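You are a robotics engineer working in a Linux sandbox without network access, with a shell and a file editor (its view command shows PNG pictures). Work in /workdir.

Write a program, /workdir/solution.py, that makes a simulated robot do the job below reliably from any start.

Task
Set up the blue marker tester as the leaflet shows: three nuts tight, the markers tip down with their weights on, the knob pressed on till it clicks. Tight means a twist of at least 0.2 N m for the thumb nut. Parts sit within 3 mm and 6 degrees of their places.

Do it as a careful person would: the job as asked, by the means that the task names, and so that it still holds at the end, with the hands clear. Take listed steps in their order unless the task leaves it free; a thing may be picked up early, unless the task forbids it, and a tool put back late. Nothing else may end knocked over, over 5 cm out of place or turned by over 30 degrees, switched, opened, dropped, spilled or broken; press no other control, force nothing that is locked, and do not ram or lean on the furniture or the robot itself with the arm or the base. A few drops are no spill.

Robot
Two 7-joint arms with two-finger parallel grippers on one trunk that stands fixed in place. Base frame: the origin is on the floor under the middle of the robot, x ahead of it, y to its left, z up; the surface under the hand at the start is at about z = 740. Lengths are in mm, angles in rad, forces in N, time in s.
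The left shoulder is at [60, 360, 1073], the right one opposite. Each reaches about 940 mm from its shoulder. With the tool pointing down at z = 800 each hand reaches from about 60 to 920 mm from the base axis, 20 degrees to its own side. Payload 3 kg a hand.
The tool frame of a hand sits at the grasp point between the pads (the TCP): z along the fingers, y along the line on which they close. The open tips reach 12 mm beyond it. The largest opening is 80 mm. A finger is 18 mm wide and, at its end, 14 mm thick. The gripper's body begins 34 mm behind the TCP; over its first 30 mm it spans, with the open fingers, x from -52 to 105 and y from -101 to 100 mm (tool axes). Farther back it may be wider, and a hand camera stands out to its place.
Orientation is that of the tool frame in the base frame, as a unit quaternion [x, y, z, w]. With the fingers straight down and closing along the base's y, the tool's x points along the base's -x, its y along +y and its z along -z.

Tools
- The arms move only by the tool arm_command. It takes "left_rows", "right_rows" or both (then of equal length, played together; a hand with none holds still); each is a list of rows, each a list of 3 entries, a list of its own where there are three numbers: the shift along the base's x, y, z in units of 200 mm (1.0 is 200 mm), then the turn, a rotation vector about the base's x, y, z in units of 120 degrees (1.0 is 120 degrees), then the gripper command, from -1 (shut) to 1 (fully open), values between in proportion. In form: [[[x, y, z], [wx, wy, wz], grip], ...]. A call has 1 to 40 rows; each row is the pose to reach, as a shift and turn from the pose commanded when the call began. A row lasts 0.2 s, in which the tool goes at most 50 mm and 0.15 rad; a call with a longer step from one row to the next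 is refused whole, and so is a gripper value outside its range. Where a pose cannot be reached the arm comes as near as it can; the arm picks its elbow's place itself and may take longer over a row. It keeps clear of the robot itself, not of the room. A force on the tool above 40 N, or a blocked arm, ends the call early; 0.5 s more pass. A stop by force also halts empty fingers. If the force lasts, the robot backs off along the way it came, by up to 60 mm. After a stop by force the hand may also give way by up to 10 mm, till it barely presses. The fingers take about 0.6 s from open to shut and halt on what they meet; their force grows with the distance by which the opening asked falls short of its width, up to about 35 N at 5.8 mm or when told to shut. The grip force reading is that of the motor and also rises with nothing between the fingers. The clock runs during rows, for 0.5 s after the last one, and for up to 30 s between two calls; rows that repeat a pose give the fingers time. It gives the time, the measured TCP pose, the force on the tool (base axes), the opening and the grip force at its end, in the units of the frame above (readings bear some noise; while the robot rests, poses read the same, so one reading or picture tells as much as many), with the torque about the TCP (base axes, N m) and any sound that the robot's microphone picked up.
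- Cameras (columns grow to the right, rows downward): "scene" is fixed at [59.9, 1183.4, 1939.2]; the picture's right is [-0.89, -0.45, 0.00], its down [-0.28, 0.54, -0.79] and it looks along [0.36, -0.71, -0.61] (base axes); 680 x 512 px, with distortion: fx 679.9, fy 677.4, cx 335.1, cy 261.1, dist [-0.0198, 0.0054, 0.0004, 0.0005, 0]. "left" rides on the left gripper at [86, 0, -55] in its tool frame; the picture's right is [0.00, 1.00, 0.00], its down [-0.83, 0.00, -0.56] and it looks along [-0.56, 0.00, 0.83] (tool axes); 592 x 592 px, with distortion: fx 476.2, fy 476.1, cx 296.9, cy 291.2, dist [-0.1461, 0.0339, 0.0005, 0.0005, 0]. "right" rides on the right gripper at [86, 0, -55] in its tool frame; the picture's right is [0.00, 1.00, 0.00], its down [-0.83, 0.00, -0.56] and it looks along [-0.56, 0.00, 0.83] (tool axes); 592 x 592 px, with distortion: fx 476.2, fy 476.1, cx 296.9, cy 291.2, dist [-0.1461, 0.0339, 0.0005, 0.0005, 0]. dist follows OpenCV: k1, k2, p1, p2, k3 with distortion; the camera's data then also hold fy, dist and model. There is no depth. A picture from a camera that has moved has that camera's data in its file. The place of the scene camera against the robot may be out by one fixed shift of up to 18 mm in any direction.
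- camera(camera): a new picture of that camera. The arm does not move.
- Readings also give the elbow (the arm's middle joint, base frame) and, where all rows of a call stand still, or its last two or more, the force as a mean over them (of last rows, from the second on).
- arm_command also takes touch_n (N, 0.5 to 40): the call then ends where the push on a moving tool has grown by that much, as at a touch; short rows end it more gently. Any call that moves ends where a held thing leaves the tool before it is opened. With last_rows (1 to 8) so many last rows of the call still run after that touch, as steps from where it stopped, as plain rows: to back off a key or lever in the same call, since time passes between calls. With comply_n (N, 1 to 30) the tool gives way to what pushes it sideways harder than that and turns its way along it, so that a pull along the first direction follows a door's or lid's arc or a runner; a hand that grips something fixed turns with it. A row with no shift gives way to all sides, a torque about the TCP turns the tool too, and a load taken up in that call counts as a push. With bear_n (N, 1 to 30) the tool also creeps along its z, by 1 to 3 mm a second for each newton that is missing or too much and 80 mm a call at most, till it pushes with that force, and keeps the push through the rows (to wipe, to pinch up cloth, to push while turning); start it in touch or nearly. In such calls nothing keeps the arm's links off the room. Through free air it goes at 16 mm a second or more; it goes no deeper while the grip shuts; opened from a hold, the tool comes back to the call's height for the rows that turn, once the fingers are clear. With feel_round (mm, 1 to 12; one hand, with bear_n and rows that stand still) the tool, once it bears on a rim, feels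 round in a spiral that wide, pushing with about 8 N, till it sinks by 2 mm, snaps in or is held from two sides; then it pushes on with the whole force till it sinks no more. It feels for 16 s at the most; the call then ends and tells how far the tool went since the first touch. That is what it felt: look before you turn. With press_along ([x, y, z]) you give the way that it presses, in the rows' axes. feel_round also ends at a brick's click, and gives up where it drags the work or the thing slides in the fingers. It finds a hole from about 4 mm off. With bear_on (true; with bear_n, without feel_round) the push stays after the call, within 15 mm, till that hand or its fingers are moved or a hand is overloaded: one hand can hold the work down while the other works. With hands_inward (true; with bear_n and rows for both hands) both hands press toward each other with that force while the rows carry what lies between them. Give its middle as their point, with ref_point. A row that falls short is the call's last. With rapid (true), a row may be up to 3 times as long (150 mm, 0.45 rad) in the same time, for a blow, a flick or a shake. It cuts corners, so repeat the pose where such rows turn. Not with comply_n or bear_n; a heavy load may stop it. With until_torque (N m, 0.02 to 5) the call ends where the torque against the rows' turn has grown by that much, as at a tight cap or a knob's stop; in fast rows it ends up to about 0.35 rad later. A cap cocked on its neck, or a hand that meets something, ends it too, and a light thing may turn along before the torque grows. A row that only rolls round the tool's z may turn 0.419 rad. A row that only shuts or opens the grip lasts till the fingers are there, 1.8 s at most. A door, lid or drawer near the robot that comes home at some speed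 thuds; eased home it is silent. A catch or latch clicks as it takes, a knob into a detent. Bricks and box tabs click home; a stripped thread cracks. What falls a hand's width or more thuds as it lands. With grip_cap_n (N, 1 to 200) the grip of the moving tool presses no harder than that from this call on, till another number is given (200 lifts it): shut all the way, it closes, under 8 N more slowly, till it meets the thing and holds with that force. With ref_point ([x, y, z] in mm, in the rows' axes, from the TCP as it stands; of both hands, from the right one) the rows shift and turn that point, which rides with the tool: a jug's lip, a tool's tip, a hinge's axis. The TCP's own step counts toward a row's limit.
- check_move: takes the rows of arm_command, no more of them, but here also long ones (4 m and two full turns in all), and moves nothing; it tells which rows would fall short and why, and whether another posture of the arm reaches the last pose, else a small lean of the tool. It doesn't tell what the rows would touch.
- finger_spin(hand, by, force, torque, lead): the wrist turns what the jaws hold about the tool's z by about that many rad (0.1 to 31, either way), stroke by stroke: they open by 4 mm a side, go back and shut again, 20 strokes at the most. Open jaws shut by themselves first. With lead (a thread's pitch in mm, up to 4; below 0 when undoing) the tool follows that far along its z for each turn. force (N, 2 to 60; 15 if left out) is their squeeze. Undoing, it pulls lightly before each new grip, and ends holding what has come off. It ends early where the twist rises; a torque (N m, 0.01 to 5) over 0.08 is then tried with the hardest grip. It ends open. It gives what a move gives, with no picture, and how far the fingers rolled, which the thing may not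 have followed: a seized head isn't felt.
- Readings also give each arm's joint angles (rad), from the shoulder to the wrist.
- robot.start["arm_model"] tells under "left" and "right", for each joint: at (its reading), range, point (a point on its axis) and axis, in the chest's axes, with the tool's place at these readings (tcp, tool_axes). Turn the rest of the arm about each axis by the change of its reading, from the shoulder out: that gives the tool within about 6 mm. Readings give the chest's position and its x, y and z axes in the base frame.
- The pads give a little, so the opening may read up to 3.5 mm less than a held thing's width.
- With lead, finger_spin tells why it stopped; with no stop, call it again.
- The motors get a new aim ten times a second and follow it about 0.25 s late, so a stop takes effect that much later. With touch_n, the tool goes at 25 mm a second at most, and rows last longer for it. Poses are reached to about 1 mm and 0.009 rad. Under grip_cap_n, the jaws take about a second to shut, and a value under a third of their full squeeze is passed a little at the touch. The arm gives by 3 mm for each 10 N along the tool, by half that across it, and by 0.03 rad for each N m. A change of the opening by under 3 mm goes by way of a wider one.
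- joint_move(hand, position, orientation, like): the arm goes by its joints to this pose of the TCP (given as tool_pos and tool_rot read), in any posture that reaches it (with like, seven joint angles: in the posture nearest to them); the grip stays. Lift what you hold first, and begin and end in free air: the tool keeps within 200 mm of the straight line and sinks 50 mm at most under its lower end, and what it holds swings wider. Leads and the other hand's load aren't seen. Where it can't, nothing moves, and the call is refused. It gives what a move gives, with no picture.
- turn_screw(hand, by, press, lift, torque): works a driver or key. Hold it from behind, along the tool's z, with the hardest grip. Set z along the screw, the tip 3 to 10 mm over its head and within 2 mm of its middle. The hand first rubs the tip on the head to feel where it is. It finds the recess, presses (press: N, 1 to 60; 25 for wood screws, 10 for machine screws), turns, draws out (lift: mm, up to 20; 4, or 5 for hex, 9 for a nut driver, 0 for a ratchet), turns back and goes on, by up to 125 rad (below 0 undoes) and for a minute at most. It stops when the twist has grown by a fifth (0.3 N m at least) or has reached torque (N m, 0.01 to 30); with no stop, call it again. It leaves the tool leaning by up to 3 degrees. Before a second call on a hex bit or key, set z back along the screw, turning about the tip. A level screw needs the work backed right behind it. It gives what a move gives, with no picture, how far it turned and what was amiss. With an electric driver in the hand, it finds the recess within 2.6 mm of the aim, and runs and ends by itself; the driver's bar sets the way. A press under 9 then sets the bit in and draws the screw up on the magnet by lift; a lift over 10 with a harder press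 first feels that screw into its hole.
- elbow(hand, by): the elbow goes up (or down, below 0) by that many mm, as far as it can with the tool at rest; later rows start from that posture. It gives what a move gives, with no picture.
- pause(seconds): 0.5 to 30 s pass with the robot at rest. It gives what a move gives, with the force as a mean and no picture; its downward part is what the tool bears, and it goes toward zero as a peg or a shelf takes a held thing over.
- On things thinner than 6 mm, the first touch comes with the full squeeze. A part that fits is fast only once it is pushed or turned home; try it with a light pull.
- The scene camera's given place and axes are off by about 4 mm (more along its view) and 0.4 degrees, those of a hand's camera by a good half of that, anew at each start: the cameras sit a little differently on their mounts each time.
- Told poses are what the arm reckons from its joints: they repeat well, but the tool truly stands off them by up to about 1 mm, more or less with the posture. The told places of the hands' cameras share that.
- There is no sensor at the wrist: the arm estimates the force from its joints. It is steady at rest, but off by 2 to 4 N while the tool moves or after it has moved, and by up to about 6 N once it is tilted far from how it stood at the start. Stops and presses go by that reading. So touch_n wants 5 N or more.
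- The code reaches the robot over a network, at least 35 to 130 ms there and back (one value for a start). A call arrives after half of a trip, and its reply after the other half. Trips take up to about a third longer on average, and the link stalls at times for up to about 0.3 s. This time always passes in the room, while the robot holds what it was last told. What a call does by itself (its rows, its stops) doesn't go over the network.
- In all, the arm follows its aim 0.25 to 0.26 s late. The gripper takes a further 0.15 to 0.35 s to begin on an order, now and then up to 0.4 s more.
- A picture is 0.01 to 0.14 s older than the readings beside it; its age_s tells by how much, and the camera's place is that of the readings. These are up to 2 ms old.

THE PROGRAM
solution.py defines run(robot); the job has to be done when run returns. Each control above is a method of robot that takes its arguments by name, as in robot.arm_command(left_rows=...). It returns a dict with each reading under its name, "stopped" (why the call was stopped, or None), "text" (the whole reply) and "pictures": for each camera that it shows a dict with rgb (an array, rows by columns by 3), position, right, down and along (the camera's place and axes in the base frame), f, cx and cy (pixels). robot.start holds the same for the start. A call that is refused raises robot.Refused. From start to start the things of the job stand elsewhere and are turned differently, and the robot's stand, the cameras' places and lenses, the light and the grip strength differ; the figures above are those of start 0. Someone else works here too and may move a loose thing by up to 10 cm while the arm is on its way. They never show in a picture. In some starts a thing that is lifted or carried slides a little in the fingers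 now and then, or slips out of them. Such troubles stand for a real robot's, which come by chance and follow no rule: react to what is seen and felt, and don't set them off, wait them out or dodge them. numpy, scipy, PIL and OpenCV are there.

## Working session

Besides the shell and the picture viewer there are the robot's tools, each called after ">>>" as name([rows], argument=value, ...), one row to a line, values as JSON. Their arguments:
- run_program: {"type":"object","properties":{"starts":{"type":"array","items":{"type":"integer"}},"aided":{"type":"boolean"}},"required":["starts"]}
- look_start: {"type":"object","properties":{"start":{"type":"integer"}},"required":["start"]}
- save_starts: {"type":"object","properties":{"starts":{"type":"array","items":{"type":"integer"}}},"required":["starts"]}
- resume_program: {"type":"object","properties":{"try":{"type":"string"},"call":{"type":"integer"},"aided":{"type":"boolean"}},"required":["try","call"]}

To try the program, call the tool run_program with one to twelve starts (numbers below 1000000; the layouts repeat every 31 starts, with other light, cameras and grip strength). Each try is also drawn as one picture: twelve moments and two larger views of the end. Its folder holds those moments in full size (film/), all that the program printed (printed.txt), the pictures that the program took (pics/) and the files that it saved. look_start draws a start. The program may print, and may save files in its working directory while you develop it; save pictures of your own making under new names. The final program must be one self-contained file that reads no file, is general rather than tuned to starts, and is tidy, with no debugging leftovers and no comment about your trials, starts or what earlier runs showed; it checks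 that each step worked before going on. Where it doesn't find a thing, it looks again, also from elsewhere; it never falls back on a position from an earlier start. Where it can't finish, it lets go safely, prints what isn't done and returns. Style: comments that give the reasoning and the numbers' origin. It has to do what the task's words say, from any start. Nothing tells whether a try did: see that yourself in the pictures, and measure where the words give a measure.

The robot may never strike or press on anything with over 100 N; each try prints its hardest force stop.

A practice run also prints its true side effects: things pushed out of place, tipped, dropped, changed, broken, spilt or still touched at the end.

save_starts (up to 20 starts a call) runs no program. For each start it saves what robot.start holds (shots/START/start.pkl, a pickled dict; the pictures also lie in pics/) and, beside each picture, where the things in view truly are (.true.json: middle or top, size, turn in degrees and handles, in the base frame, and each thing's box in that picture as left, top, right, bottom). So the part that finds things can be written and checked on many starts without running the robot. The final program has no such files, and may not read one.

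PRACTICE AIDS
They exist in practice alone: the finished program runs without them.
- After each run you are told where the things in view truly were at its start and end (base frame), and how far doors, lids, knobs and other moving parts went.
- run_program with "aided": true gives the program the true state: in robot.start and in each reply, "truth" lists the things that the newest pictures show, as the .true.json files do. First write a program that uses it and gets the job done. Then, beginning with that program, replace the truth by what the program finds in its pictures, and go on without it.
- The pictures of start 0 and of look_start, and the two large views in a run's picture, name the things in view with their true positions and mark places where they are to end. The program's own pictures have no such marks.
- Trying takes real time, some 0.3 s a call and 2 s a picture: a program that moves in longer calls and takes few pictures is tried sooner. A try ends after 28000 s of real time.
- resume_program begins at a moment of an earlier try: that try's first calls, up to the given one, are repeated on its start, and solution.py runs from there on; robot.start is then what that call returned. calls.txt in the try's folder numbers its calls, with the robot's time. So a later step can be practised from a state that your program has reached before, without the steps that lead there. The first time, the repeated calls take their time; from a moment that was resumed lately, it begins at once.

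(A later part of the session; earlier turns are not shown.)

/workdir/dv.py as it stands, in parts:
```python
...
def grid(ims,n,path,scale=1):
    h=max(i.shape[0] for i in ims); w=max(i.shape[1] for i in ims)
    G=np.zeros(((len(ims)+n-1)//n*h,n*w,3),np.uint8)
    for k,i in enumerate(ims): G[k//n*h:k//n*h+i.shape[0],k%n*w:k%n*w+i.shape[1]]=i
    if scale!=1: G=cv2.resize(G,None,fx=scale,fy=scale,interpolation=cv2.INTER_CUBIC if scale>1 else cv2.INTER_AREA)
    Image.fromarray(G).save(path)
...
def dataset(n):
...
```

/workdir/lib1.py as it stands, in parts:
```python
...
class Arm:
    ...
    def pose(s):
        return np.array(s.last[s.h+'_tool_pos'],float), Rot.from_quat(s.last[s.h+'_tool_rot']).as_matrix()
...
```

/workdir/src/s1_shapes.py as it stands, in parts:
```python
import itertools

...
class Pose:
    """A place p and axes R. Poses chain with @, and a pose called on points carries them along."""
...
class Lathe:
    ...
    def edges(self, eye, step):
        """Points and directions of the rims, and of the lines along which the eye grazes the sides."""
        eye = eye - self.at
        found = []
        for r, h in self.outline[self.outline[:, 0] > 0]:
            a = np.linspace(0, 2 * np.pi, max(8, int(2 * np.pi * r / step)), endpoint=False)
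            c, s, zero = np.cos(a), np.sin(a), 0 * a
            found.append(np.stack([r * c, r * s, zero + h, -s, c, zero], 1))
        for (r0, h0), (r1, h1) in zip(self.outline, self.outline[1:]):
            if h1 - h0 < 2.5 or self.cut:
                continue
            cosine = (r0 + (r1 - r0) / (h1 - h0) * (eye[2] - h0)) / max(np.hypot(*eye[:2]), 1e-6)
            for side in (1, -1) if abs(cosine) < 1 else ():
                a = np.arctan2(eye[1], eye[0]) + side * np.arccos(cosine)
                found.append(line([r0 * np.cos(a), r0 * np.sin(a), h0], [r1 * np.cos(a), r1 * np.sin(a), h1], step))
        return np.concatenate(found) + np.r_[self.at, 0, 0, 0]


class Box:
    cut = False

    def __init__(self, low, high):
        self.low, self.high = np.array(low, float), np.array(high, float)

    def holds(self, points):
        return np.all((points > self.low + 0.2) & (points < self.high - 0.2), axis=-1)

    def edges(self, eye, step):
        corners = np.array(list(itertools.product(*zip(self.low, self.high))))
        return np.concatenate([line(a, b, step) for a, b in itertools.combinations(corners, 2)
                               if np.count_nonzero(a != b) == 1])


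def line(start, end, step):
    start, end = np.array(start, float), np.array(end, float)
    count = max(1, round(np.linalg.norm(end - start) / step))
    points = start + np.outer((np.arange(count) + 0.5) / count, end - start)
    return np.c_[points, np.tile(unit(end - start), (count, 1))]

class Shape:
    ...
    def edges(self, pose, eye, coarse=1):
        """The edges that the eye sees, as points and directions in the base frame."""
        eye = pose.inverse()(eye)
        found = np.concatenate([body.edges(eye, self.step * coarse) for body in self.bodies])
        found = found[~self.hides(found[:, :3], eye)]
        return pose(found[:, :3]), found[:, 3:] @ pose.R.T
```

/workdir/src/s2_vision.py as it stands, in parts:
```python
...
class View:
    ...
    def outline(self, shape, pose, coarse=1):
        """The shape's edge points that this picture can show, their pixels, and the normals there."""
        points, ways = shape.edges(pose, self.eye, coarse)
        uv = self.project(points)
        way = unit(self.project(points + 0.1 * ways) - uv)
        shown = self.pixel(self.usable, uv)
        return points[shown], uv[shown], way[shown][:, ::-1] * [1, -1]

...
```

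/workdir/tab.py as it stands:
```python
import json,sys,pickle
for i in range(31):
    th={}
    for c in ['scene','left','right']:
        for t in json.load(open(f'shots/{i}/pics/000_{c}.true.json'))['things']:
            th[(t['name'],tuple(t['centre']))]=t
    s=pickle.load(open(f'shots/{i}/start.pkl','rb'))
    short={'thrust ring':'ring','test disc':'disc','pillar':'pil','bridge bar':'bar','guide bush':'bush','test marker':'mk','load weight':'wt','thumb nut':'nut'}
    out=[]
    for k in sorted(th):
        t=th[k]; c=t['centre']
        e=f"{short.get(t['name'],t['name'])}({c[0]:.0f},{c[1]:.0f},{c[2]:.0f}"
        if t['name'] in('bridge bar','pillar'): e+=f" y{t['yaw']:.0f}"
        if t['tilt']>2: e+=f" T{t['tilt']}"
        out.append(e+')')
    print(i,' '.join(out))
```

```bash
cd /workdir; python tab.py | cut -c1-330
```

```text
0 bar(535,-362,745 y176) bush(553,95,755) bush(555,-91,755) bush(815,253,755) wt(509,-23,754) wt(604,79,764) wt(877,276,754) pil(770,120,785 y-90) pil(770,166,785 y-90) disc(808,-327,750) mk(818,166,820) mk(820,72,820) mk(820,118,820) ring(668,43,752 T32) nut(595,21,747) nut(611,-179,747)
1 bar(526,-189,745 y-86) bush(439,-250,755) bush(526,-6,755 T180) bush(606,-117,755) wt(426,176,754) wt(514,-167,764) wt(752,197,754) pil(720,70,785 y-90) pil(720,116,785 y-90) disc(728,-357,750) mk(768,116,820) mk(770,22,820) mk(770,68,820) ring(403,-67,745) nut(492,80,747) nut(706,8,757)
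2 bar(458,-334,745 y113) bush(439,-327,765) bush(609,-12,765) bush(617,112,755) wt(426,-129,754) wt(512,-12,754) wt(546,-376,754) pil(734,-31,785 y-91) pil(734,15,785 y-91) disc(724,-423,750) mk(783,-79,820) mk(783,14,820) mk(784,-33,820) ring(597,-195,745) nut(494,-194,747) nut(560,-304,747)
3 bar(567,-105,745 y-88) bush(513,-123,753 T90) bush(634,220,753 T90) bush(754,257,755) wt(429,24,754) wt(584,175,764) wt(644,290,754) pil(725,163,785 y-89) pil(726,117,785 y-89) disc(689,-320,750) mk(773,164,820) mk(776,117,820) mk(777,71,820) ring(848,254,745) nut(437,98,747) nut(591,-19,752 T43)
4 bar(541,7,745 y-90) bush(404,129,755) bush(549,182,765) bush(723,158,765) wt(424,49,754) wt(486,51,754) wt(606,100,754) pil(720,220,785 y-90) pil(720,266,785 y-90) disc(679,-231,750) mk(768,266,820) mk(770,172,820) mk(770,218,820) ring(939,262,745) nut(437,242,747) nut(605,47,747)
5 bar(430,-155,745 y-105) bush(501,-6,755) bush(573,151,755) bush(798,-188,755) wt(531,-128,754) wt(631,132,754) wt(641,-14,764) pil(720,20,785 y-90) pil(720,66,785 y-90) disc(669,-393,750) mk(768,66,820) mk(770,-27,820) mk(770,19,820) ring(566,-204,745) nut(431,-96,757) nut(714,152,747)
6 bar(599,-75,745 y-93) bush(486,3,755) bush(556,70,753 T90) bush(729,240,755) wt(514,-89,754) wt(532,99,754) wt(723,39,760 T31) pil(770,120,785 y-90) pil(770,166,785 y-90) disc(715,-320,750) mk(819,167,820) mk(820,74,820) mk(820,122,820) ring(627,2,752 T35) nut(580,157,753 T90) nut(679,277,747)
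7 bar(560,-90,745 y-90) bush(442,5,755) bush(714,260,755) bush(794,37,755) wt(582,253,754) wt(602,-154,754) wt(858,187,754) pil(720,120,785 y-90) pil(720,166,785 y-90) disc(628,-305,750) mk(768,166,820) mk(770,73,820) mk(770,119,820) ring(599,84,755) nut(488,-116,747) nut(593,-65,747)
8 bar(568,-126,745 y-82) bush(419,-59,755) bush(516,26,755) bush(723,39,755) wt(643,240,754) wt(650,65,764) wt(831,206,754) pil(720,120,785 y-90) pil(720,166,785 y-90) disc(728,-323,750) mk(768,166,820) mk(770,73,820) mk(770,119,820) ring(482,135,745) nut(560,-98,757) nut(723,301,747)
9 bar(560,-90,745 y-90) bush(444,-106,755) bush(492,49,755) bush(536,-286,753 T90) wt(603,6,754) wt(758,251,754) wt(858,173,754) pil(720,120,785 y-90) pil(720,166,785 y-90) disc(724,-336,750) mk(768,166,820) mk(770,73,820) mk(770,119,820) ring(564,-71,755) nut(443,147,747) nut(450,-16,747)
10 bar(517,-241,745 y-61) bush(529,-49,755) bush(651,194,755) bush(728,204,755) wt(432,9,754) wt(502,-316,753 T90) wt(844,206,754) pil(770,70,785 y-90) pil(770,116,785 y-90) disc(738,-322,750) mk(818,116,820) mk(820,23,820) mk(820,69,820) ring(628,-45,745) nut(497,36,747) nut(552,224,747)
11 bar(560,-190,745 y-90) bush(500,-119,755) bush(502,-305,755) bush(650,36,765) wt(546,26,764) wt(602,-154,754) wt(799,194,754) pil(720,20,785 y-90) pil(720,66,785 y-90) disc(714,-441,750) mk(768,66,820) mk(770,-27,820) mk(770,19,820) ring(856,109,745) nut(440,-129,747) nut(487,-176,747)
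12 bar(557,-79,745 y36) bush(629,-111,755) bush(665,270,753 T90) bush(825,284,755) wt(519,104,754) wt(562,12,754) wt(845,75,754) pil(770,170,785 y-90) pil(770,216,785 y-90) disc(704,-259,750) mk(818,216,820) mk(820,122,820) mk(820,168,820) ring(612,44,745) nut(477,204,747) nut(702,114,757)
13 bar(560,-140,745 y-90) bush(574,-114,765) bush(707,-10,761 T42) bush(897,115,755) wt(548,66,764) wt(604,-58,754) wt(668,199,754) pil(720,70,785 y-90) pil(720,116,785 y-90) disc(704,-371,750) mk(768,116,820) mk(770,23,820) mk(770,69,820) ring(482,-5,745) nut(485,-87,747) nut(585,-298,747)
14 bar(568,-204,745 y-88) bush(509,-237,755) bush(620,152,755) bush(874,50,755) wt(491,12,754) wt(601,-163,753 T90) wt(876,121,754) pil(720,20,785 y-90) pil(720,66,785 y-90) disc(701,-414,750) mk(768,66,820) mk(770,-28,820) mk(770,18,820) ring(559,-66,745) nut(507,-124,747) nut(513,-323,747)
15 bar(501,-68,745 y176) bush(591,355,755) bush(603,-81,765) bush(707,163,765) wt(457,160,754) wt(514,130,754) wt(651,342,754) pil(731,210,785 y-92) pil(733,256,785 y-92) disc(494,-210,750) mk(780,161,820) mk(781,207,820) mk(781,255,820) ring(800,71,748 T15) nut(501,272,747) nut(542,2,747)
16 bar(553,-178,745 y-92) bush(469,-196,755) bush(795,-339,755) bush(797,138,755) wt(485,31,754) wt(590,-180,753 T90) wt(797,-182,754) pil(720,20,785 y-90) pil(720,66,785 y-90) disc(628,-425,750) mk(768,66,820) mk(770,-28,820) mk(770,18,820) ring(838,79,745) nut(469,-132,747) nut(738,175,747)
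17 bar(554,-256,745 y-93) bush(513,159,755) bush(567,-266,765) bush(647,190,755) wt(469,-119,754) wt(527,-44,754) wt(703,-13,760 T22) pil(720,70,785 y-90) pil(720,116,785 y-90) disc(707,-376,750) mk(768,116,820) mk(770,24,820) mk(770,70,820) ring(592,224,745) nut(427,-54,747) nut(460,37,747)
18 bar(604,-97,745 y-91) bush(443,7,755) bush(544,153,755) bush(593,-42,765) wt(539,-134,754) wt(615,230,754) wt(925,205,754) pil(770,120,785 y-90) pil(770,166,785 y-90) disc(583,-310,750) mk(818,166,820) mk(820,73,820) mk(820,119,820) ring(653,10,745) nut(589,14,752 T50) nut(686,90,757)
19 bar(622,-197,745 y-81) bush(528,-88,755) bush(620,100,765) bush(642,-140,755) wt(833,232,754) wt(847,-22,754) wt(882,150,754) pil(770,70,785 y-90) pil(770,116,785 y-90) disc(666,-387,750) mk(818,116,820) mk(820,23,820) mk(820,69,820) ring(536,98,745) nut(664,-286,752 T47) nut(668,149,752 T48)
20 bar(610,-140,745 y-90) bush(505,-153,755) bush(526,-228,755) bush(767,246,755) wt(509,108,754) wt(562,-130,753 T90) wt(597,-194,764) pil(770,70,785 y-90) pil(770,116,785 y-90) disc(686,-373,750) mk(818,116,820) mk(820,23,820) mk(820,69,820) ring(628,-35,752 T39) nut(705,203,747) nut(787,167,747)
21 bar(560,-190,745 y-90) bush(605,-107,755) bush(731,179,755) bush(857,92,755) wt(575,133,754) wt(606,-200,754) wt(800,-212,753 T90) pil(720,20,785 y-90) pil(720,66,785 y-90) disc(673,-423,750) mk(768,66,820) mk(770,-27,820) mk(770,19,820) ring(557,-161,755) nut(450,-296,747) nut(800,136,747)
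22 bar(610,-90,745 y-90) bush(613,234,755) bush(695,40,761 T37) bush(859,58,755 T180) wt(490,-21,754) wt(647,-4,753 T90) wt(911,274,754) pil(770,120,785 y-90) pil(770,166,785 y-90) disc(753,-309,750) mk(818,166,820) mk(820,73,820) mk(820,119,820) ring(627,-124,755) nut(552,20,747) nut(558,-184,747)
23 bar(480,95,745 y-77) bush(601,-190,755) bush(693,105,765) bush(693,247,755) wt(558,117,754) wt(781,199,754) wt(850,-126,754) pil(770,70,785 y-90) pil(770,116,785 y-90) disc(721,-368,750) mk(818,116,820) mk(820,23,820) mk(820,69,820) ring(838,182,745) nut(617,216,747) nut(618,-110,747)
24 bar(560,-90,745 y-90) bush(426,13,755) bush(508,88,755) bush(532,238,755) wt(510,161,753 T90) wt(606,-95,754) wt(659,301,754) pil(720,120,785 y-90) pil(720,166,785 y-90) disc(611,-312,750) mk(768,166,820) mk(770,73,820) mk(770,119,820) ring(803,223,745) nut(455,120,747) nut(615,246,747)
25 bar(606,-252,745 y-98) bush(627,-230,765) bush(646,-319,755) bush(650,-164,759 T36) wt(500,-168,754) wt(774,136,754) wt(863,-303,753 T90) pil(770,-30,785 y-90) pil(770,16,785 y-90) disc(757,-466,750) mk(818,16,820) mk(820,-77,820) mk(820,-31,820) ring(786,78,745) nut(636,92,747) nut(897,79,747)
26 bar(556,-150,745 y-86) bush(578,6,755) bush(672,37,755) bush(740,289,755) wt(433,-157,754) wt(469,38,754) wt(583,94,764) pil(720,120,785 y-90) pil(720,166,785 y-90) disc(711,-332,750) mk(768,166,820) mk(770,73,820) mk(770,119,820) ring(843,219,745) nut(453,167,747) nut(523,11,747)
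27 bar(597,-115,745 y-89) bush(474,-147,755) bush(538,31,755) bush(636,-212,755) wt(624,206,754) wt(652,-115,754) wt(909,185,754) pil(766,130,785 y-89) pil(767,84,785 y-89) disc(598,-365,750) mk(814,131,820) mk(817,84,820) mk(818,38,820) ring(488,120,745) nut(501,-209,747) nut(507,-60,747)
28 bar(494,-83,745 y73) bush(453,-73,753 T90) bush(453,63,755) bush(903,197,755) wt(420,126,754) wt(577,-62,754) wt(777,240,754) pil(720,120,785 y-90) pil(720,166,785 y-90) disc(692,-300,750) mk(768,166,820) mk(770,72,820) mk(770,118,820) ring(490,131,745) nut(519,12,757) nut(605,281,747)
29 bar(487,-224,745 y1) bush(562,84,755) bush(574,-154,755) bush(809,219,755) wt(507,-100,754) wt(575,-76,754) wt(627,-121,754) pil(770,70,785 y-90) pil(770,116,785 y-90) disc(742,-374,750) mk(818,116,820) mk(820,23,820) mk(820,69,820) ring(479,12,745) nut(707,187,747) nut(889,103,747)
30 bar(496,-395,745 y-136) bush(476,-96,755) bush(568,-232,755) wt(537,-69,753 T90) wt(662,171,754) wt(741,175,754) pil(715,25,785 y-92) pil(717,71,785 y-92) disc(718,-444,750) mk(764,-24,820) mk(765,22,820) mk(766,69,820) ring(800,-123,749 T18) nut(442,130,747) nut(516,-232,747) nut(538,-102,747)
```

```bash
cd /workdir; cat > /tmp/a.py <<'E'
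import sys; sys.path.insert(0,'/workdir')
from dv import *
n=int(sys.argv[1])
D,th,T=dataset(n)
grid([d['pic']['rgb'][::-1,::-1] if i<8 else d['pic']['rgb'] for i,d in enumerate(D[:12])],4,'v/a.png',0.8)
print(T,len(D))
E
python /tmp/a.py 22
```

```text
[750. -90. 780.] 22
```

View /workdir/v/a.png

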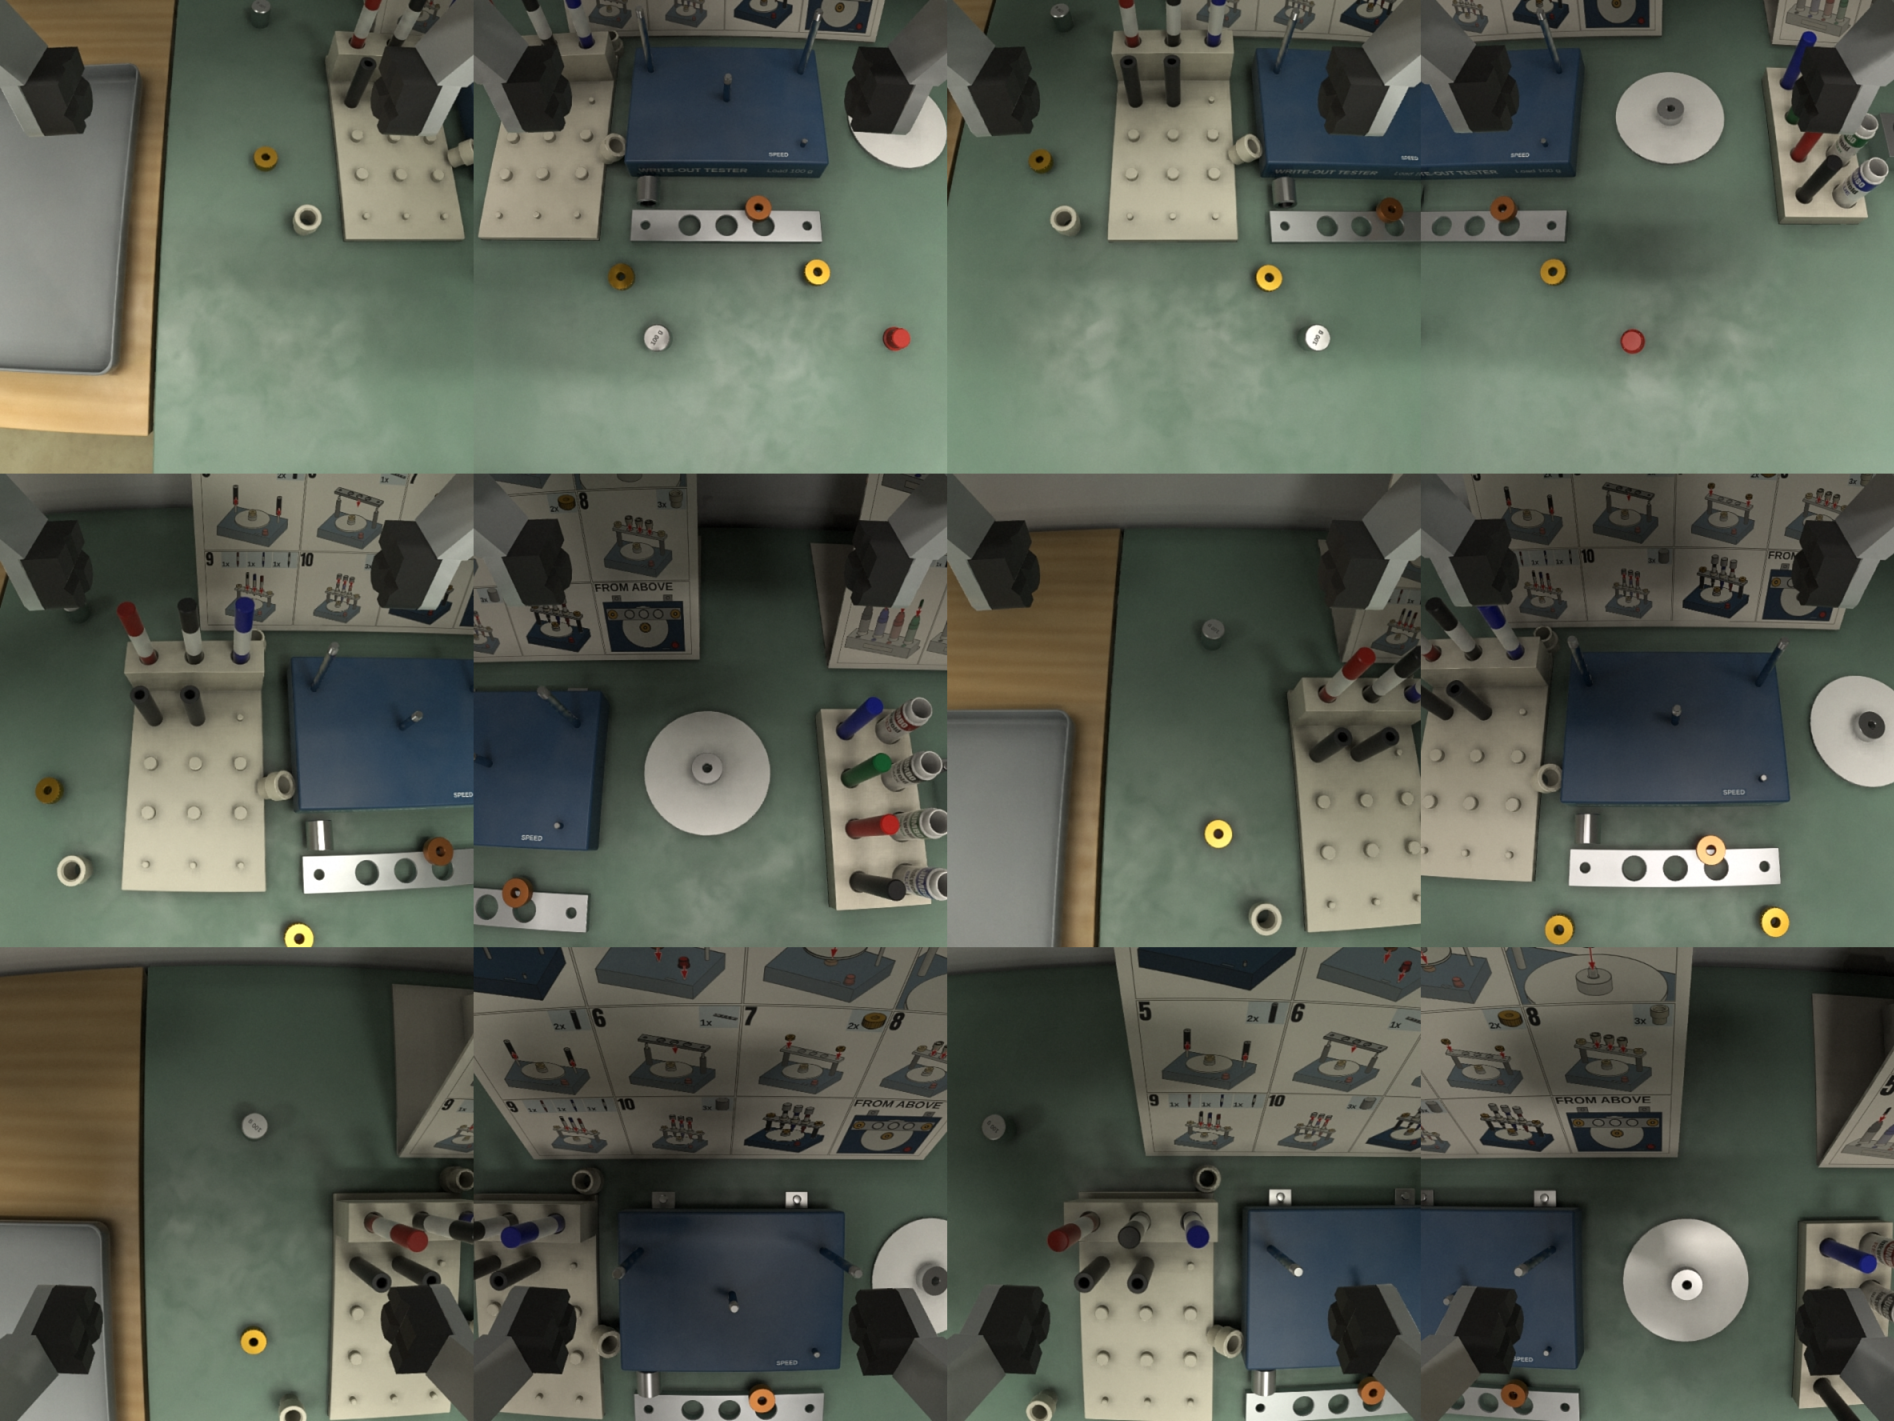

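```bash
cd /workdir; python - <<'E'
import re
s=open('src/s1_shapes.py').read()
s=s.replace('''        return np.concatenate(found) + np.r_[self.at, 0, 0, 0]

''','''        return np.concatenate(found) + np.r_[self.at, 0, 0, 0]

    def skin(self, step):
        rings = []
        for start, end in zip(self.outline, self.outline[1:]):
            for r, h in np.linspace(start, end, int(np.linalg.norm(end - start) / step) + 2):
                a = np.linspace(0, 2 * np.pi, int(2 * np.pi * r / step) + 1, endpoint=False)
                rings.append(np.stack([r * np.cos(a), r * np.sin(a), 0 * a + h], 1))
        return np.unique(np.concatenate(rings), axis=0) + self.at

''')
s=s.replace('''                               if np.count_nonzero(a != b) == 1])

''','''                               if np.count_nonzero(a != b) == 1])

    def skin(self, step):
        sides = [np.linspace(a, b, int((b - a) / step) + 2) for a, b in zip(self.low, self.high)]
        points = np.stack(np.meshgrid(*sides), -1).reshape(-1, 3)
        return points[np.any((points == self.low) | (points == self.high), axis=1)]

''')
s=s.replace('''        return pose(found[:, :3]), found[:, 3:] @ pose.R.T
''','''        return pose(found[:, :3]), found[:, 3:] @ pose.R.T

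    @functools.cache
    def skin(self, step):
        return np.concatenate([body.skin(step) for body in self.bodies if not body.cut])

    @functools.cached_property
    def aspects(self):
        """A turned shape's edges as seen from 0, 10, ... 180 degrees off its axis, padded to one length,
        and which entries count."""
        eyes = [350 * np.array([np.sin(a), 0, np.cos(a)]) for a in np.radians(np.arange(0, 181, 10))]
        seen = [np.hstack(self.edges(Pose(), eye, coarse=1.7)) for eye in eyes]
        length = max(map(len, seen))
        return (np.array([np.resize(edges, (length, 6)) for edges in seen]),
                np.array([np.arange(length) < len(edges) for edges in seen]))
''')
s=s.replace('import itertools','import functools\nimport itertools')
open('src/s1_shapes.py','w').write(s)
E
cat > /tmp/b.py <<'E'
import sys; sys.path.insert(0,'/workdir')
from dev import *
for r in ('006_start0/geo','008_start14/shots','009_start14/shots','015_start14/shots','016_start14/shots','019_start14/shots','020_start14/shots'):
    try: S=pickle.load(open(f'/workdir/runs/{r}.pkl','rb'))
    except Exception as e: print(r,e); continue
    print(r,[(i,d['tag'],d['hand'][0]) for i,d in enumerate(S)])
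E
python /tmp/b.py; cat runs/020_start14/calls.txt | head -5; python - <<'E'
import pickle
s=pickle.load(open('/workdir/shots/3/start.pkl','rb'))
print(s.keys()); print({k:(v if k!='rgb' else v.shape) for k,v in s['pictures']['left'].items()}); print(s['arm_model']['left'])
E
```

```text
006_start0/geo [(0, 'hand_y', 'l'), (1, 'hand_x', 'l'), (2, 'fing_x', 'l'), (3, 'own', 'r'), (4, 'fing_y', 'l'), (5, 'fing_30', 'l'), (6, 'tester', 'r'), (7, 'tester', 'r'), (8, 'tester', 'r'), (9, 'tester', 'r'), (10, 'tester', 'r'), (11, 'nut', 'r'), (12, 'nut', 'r'), (13, 'nut', 'r'), (14, 'bush', 'r'), (15, 'bush', 'r'), (16, 'bush', 'r'), (17, 'wt', 'r'), (18, 'wt', 'r'), (19, 'wt', 'r'), (20, 'knob', 'r'), (21, 'knob', 'r'), (22, 'knob', 'r'), (23, 'bar', 'r'), (24, 'bar', 'r'), (25, 'bar', 'r'), (26, 'disc', 'r'), (27, 'disc', 'r'), (28, 'disc', 'r')]
008_start14/shots [(0, 'knob_pre', 'r'), (1, 'knob_held', 'r'), (2, 'knob_hover', 'r'), (3, 'knob_on', 'r'), (4, 'knob_after', 'r'), (5, 'ring_pre', 'r'), (6, 'ring_held', 'r'), (7, 'ring_hover', 'r'), (8, 'ring_on', 'r'), (9, 'ring_after', 'r'), (10, 'disc_pre', 'r'), (11, 'disc_held', 'r'), (12, 'disc_hover', 'r'), (13, 'disc_on', 'r'), (14, 'disc_after', 'r'), (15, 'nut_pre', 'r'), (16, 'nut_held', 'r'), (17, 'nut_hover', 'r'), (18, 'nut_on', 'r')]
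009_start14/shots [(0, 'ring_pre', 'r'), (1, 'ring_held', 'r'), (2, 'ring_hover', 'r'), (3, 'ring_after', 'r'), (4, 'disc_pre', 'r'), (5, 'disc_held', 'r'), (6, 'disc_after', 'r'), (7, 'nut_pre', 'r'), (8, 'nut_held', 'r'), (9, 'nut_spin', 'r')]
015_start14/shots [(0, 'pillar_held', 'r'), (1, 'pillar_hover', 'r'), (2, 'pillar_done', 'r'), (3, 'pillar_held', 'r'), (4, 'pillar_hover', 'r'), (5, 'pillar_done', 'r'), (6, 'x', 'r')]
016_start14/shots [(0, 'bar_held', 'r'), (1, 'bar_hover', 'r'), (2, 'bar_done', 'r'), (3, 'nut_held', 'r'), (4, 'nut_hover', 'r'), (5, 'x', 'r'), (6, 'x', 'r')]
019_start14/shots [(0, 'nut_held', 'r'), (1, 'nut_hover', 'r'), (2, 'x', 'r'), (3, 'x', 'r'), (4, 'x', 'r'), (5, 'x', 'r'), (6, 'x', 'r'), (7, 'x', 'r'), (8, 'x', 'r'), (9, 'x', 'r')]
020_start14/shots [(0, 'x', 'r'), (1, 'x', 'r'), (2, 'bush_held', 'r'), (3, 'bush_hover', 'r'), (4, 'bush_done', 'r'), (5, 'marker_held', 'r'), (6, 'marker_hover', 'r'), (7, 'marker_done', 'r'), (8, 'weight_held', 'r'), (9, 'weight_hover', 'r'), (10, 'weight_done', 'r')]
1 2.6 s arm_command
2 3.4 s arm_command
3 6.4 s arm_command
4 7.8 s arm_command
5 8.0 s camera
dict_keys(['stopped', 'text', 'time', 'left_tool_pos', 'left_tool_rot', 'left_contact_force', 'left_torque', 'left_grip_width', 'left_finger_force', 'left_joint angles', 'left_elbow', 'right_tool_pos', 'right_tool_rot', 'right_contact_force', 'right_torque', 'right_grip_width', 'right_finger_force', 'right_joint angles', 'right_elbow', 'chest position', 'chest axes', 'pictures', 'arm_model'])
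{'position': array([ 388.2,  245.8, 1130.4]), 'right': array([-7.0e-04,  1.0e+00, -1.6e-03]), 'down': array([0.8258, 0.0016, 0.5639]), 'along': array([ 0.5639, -0.0009, -0.8258]), 'f': 476.2, 'cx': 296.9, 'cy': 291.2, 'fy': 476.1, 'dist': array([-0.1461,  0.0339,  0.0005,  0.0005,  0.    ]), 'model': 'radial', 'age_s': 0.024, 'rgb': (592, 592, 3)}
{'at': [0.1138, -0.36861, 0.14748, 2.44311, 0.06231, 1.06238, 0.22183], 'range': [[-2.86234, 2.86234], [-1.72788, 1.72788], [-2.86234, 2.86234], [0.10472, 3.03687], [-2.86234, 2.86234], [-0.57596, 3.12414], [-3.64774, 2.07694]], 'point': [[60.0, 360.0, 0.0], [60.0, 360.0, 0.0], [-53.1, 372.9, 294.8], [21.1, 352.2, 324.2], [386.5, 264.6, 209.9], [386.5, 264.6, 209.9], [472.5, 245.1, 103.0]], 'axis': [[0.0, 0.0, -1.0], [0.1136, 0.9935, 0.0], [0.358, -0.0409, -0.9328], [0.2485, 0.9672, 0.0529], [-0.8529, 0.1926, 0.4852], [0.2195, 0.9756, -0.0014], [-0.0014, 0.0018, 1.0]], 'slides': [False, False, False, False, False, False, False], 'tcp': [472.7, 244.9, 3.0], 'tool_axes': [[-1.0, -0.0005, -0.0014], [-0.0005, 1.0, -0.0018], [0.0014, -0.0018, -1.0]]}
```

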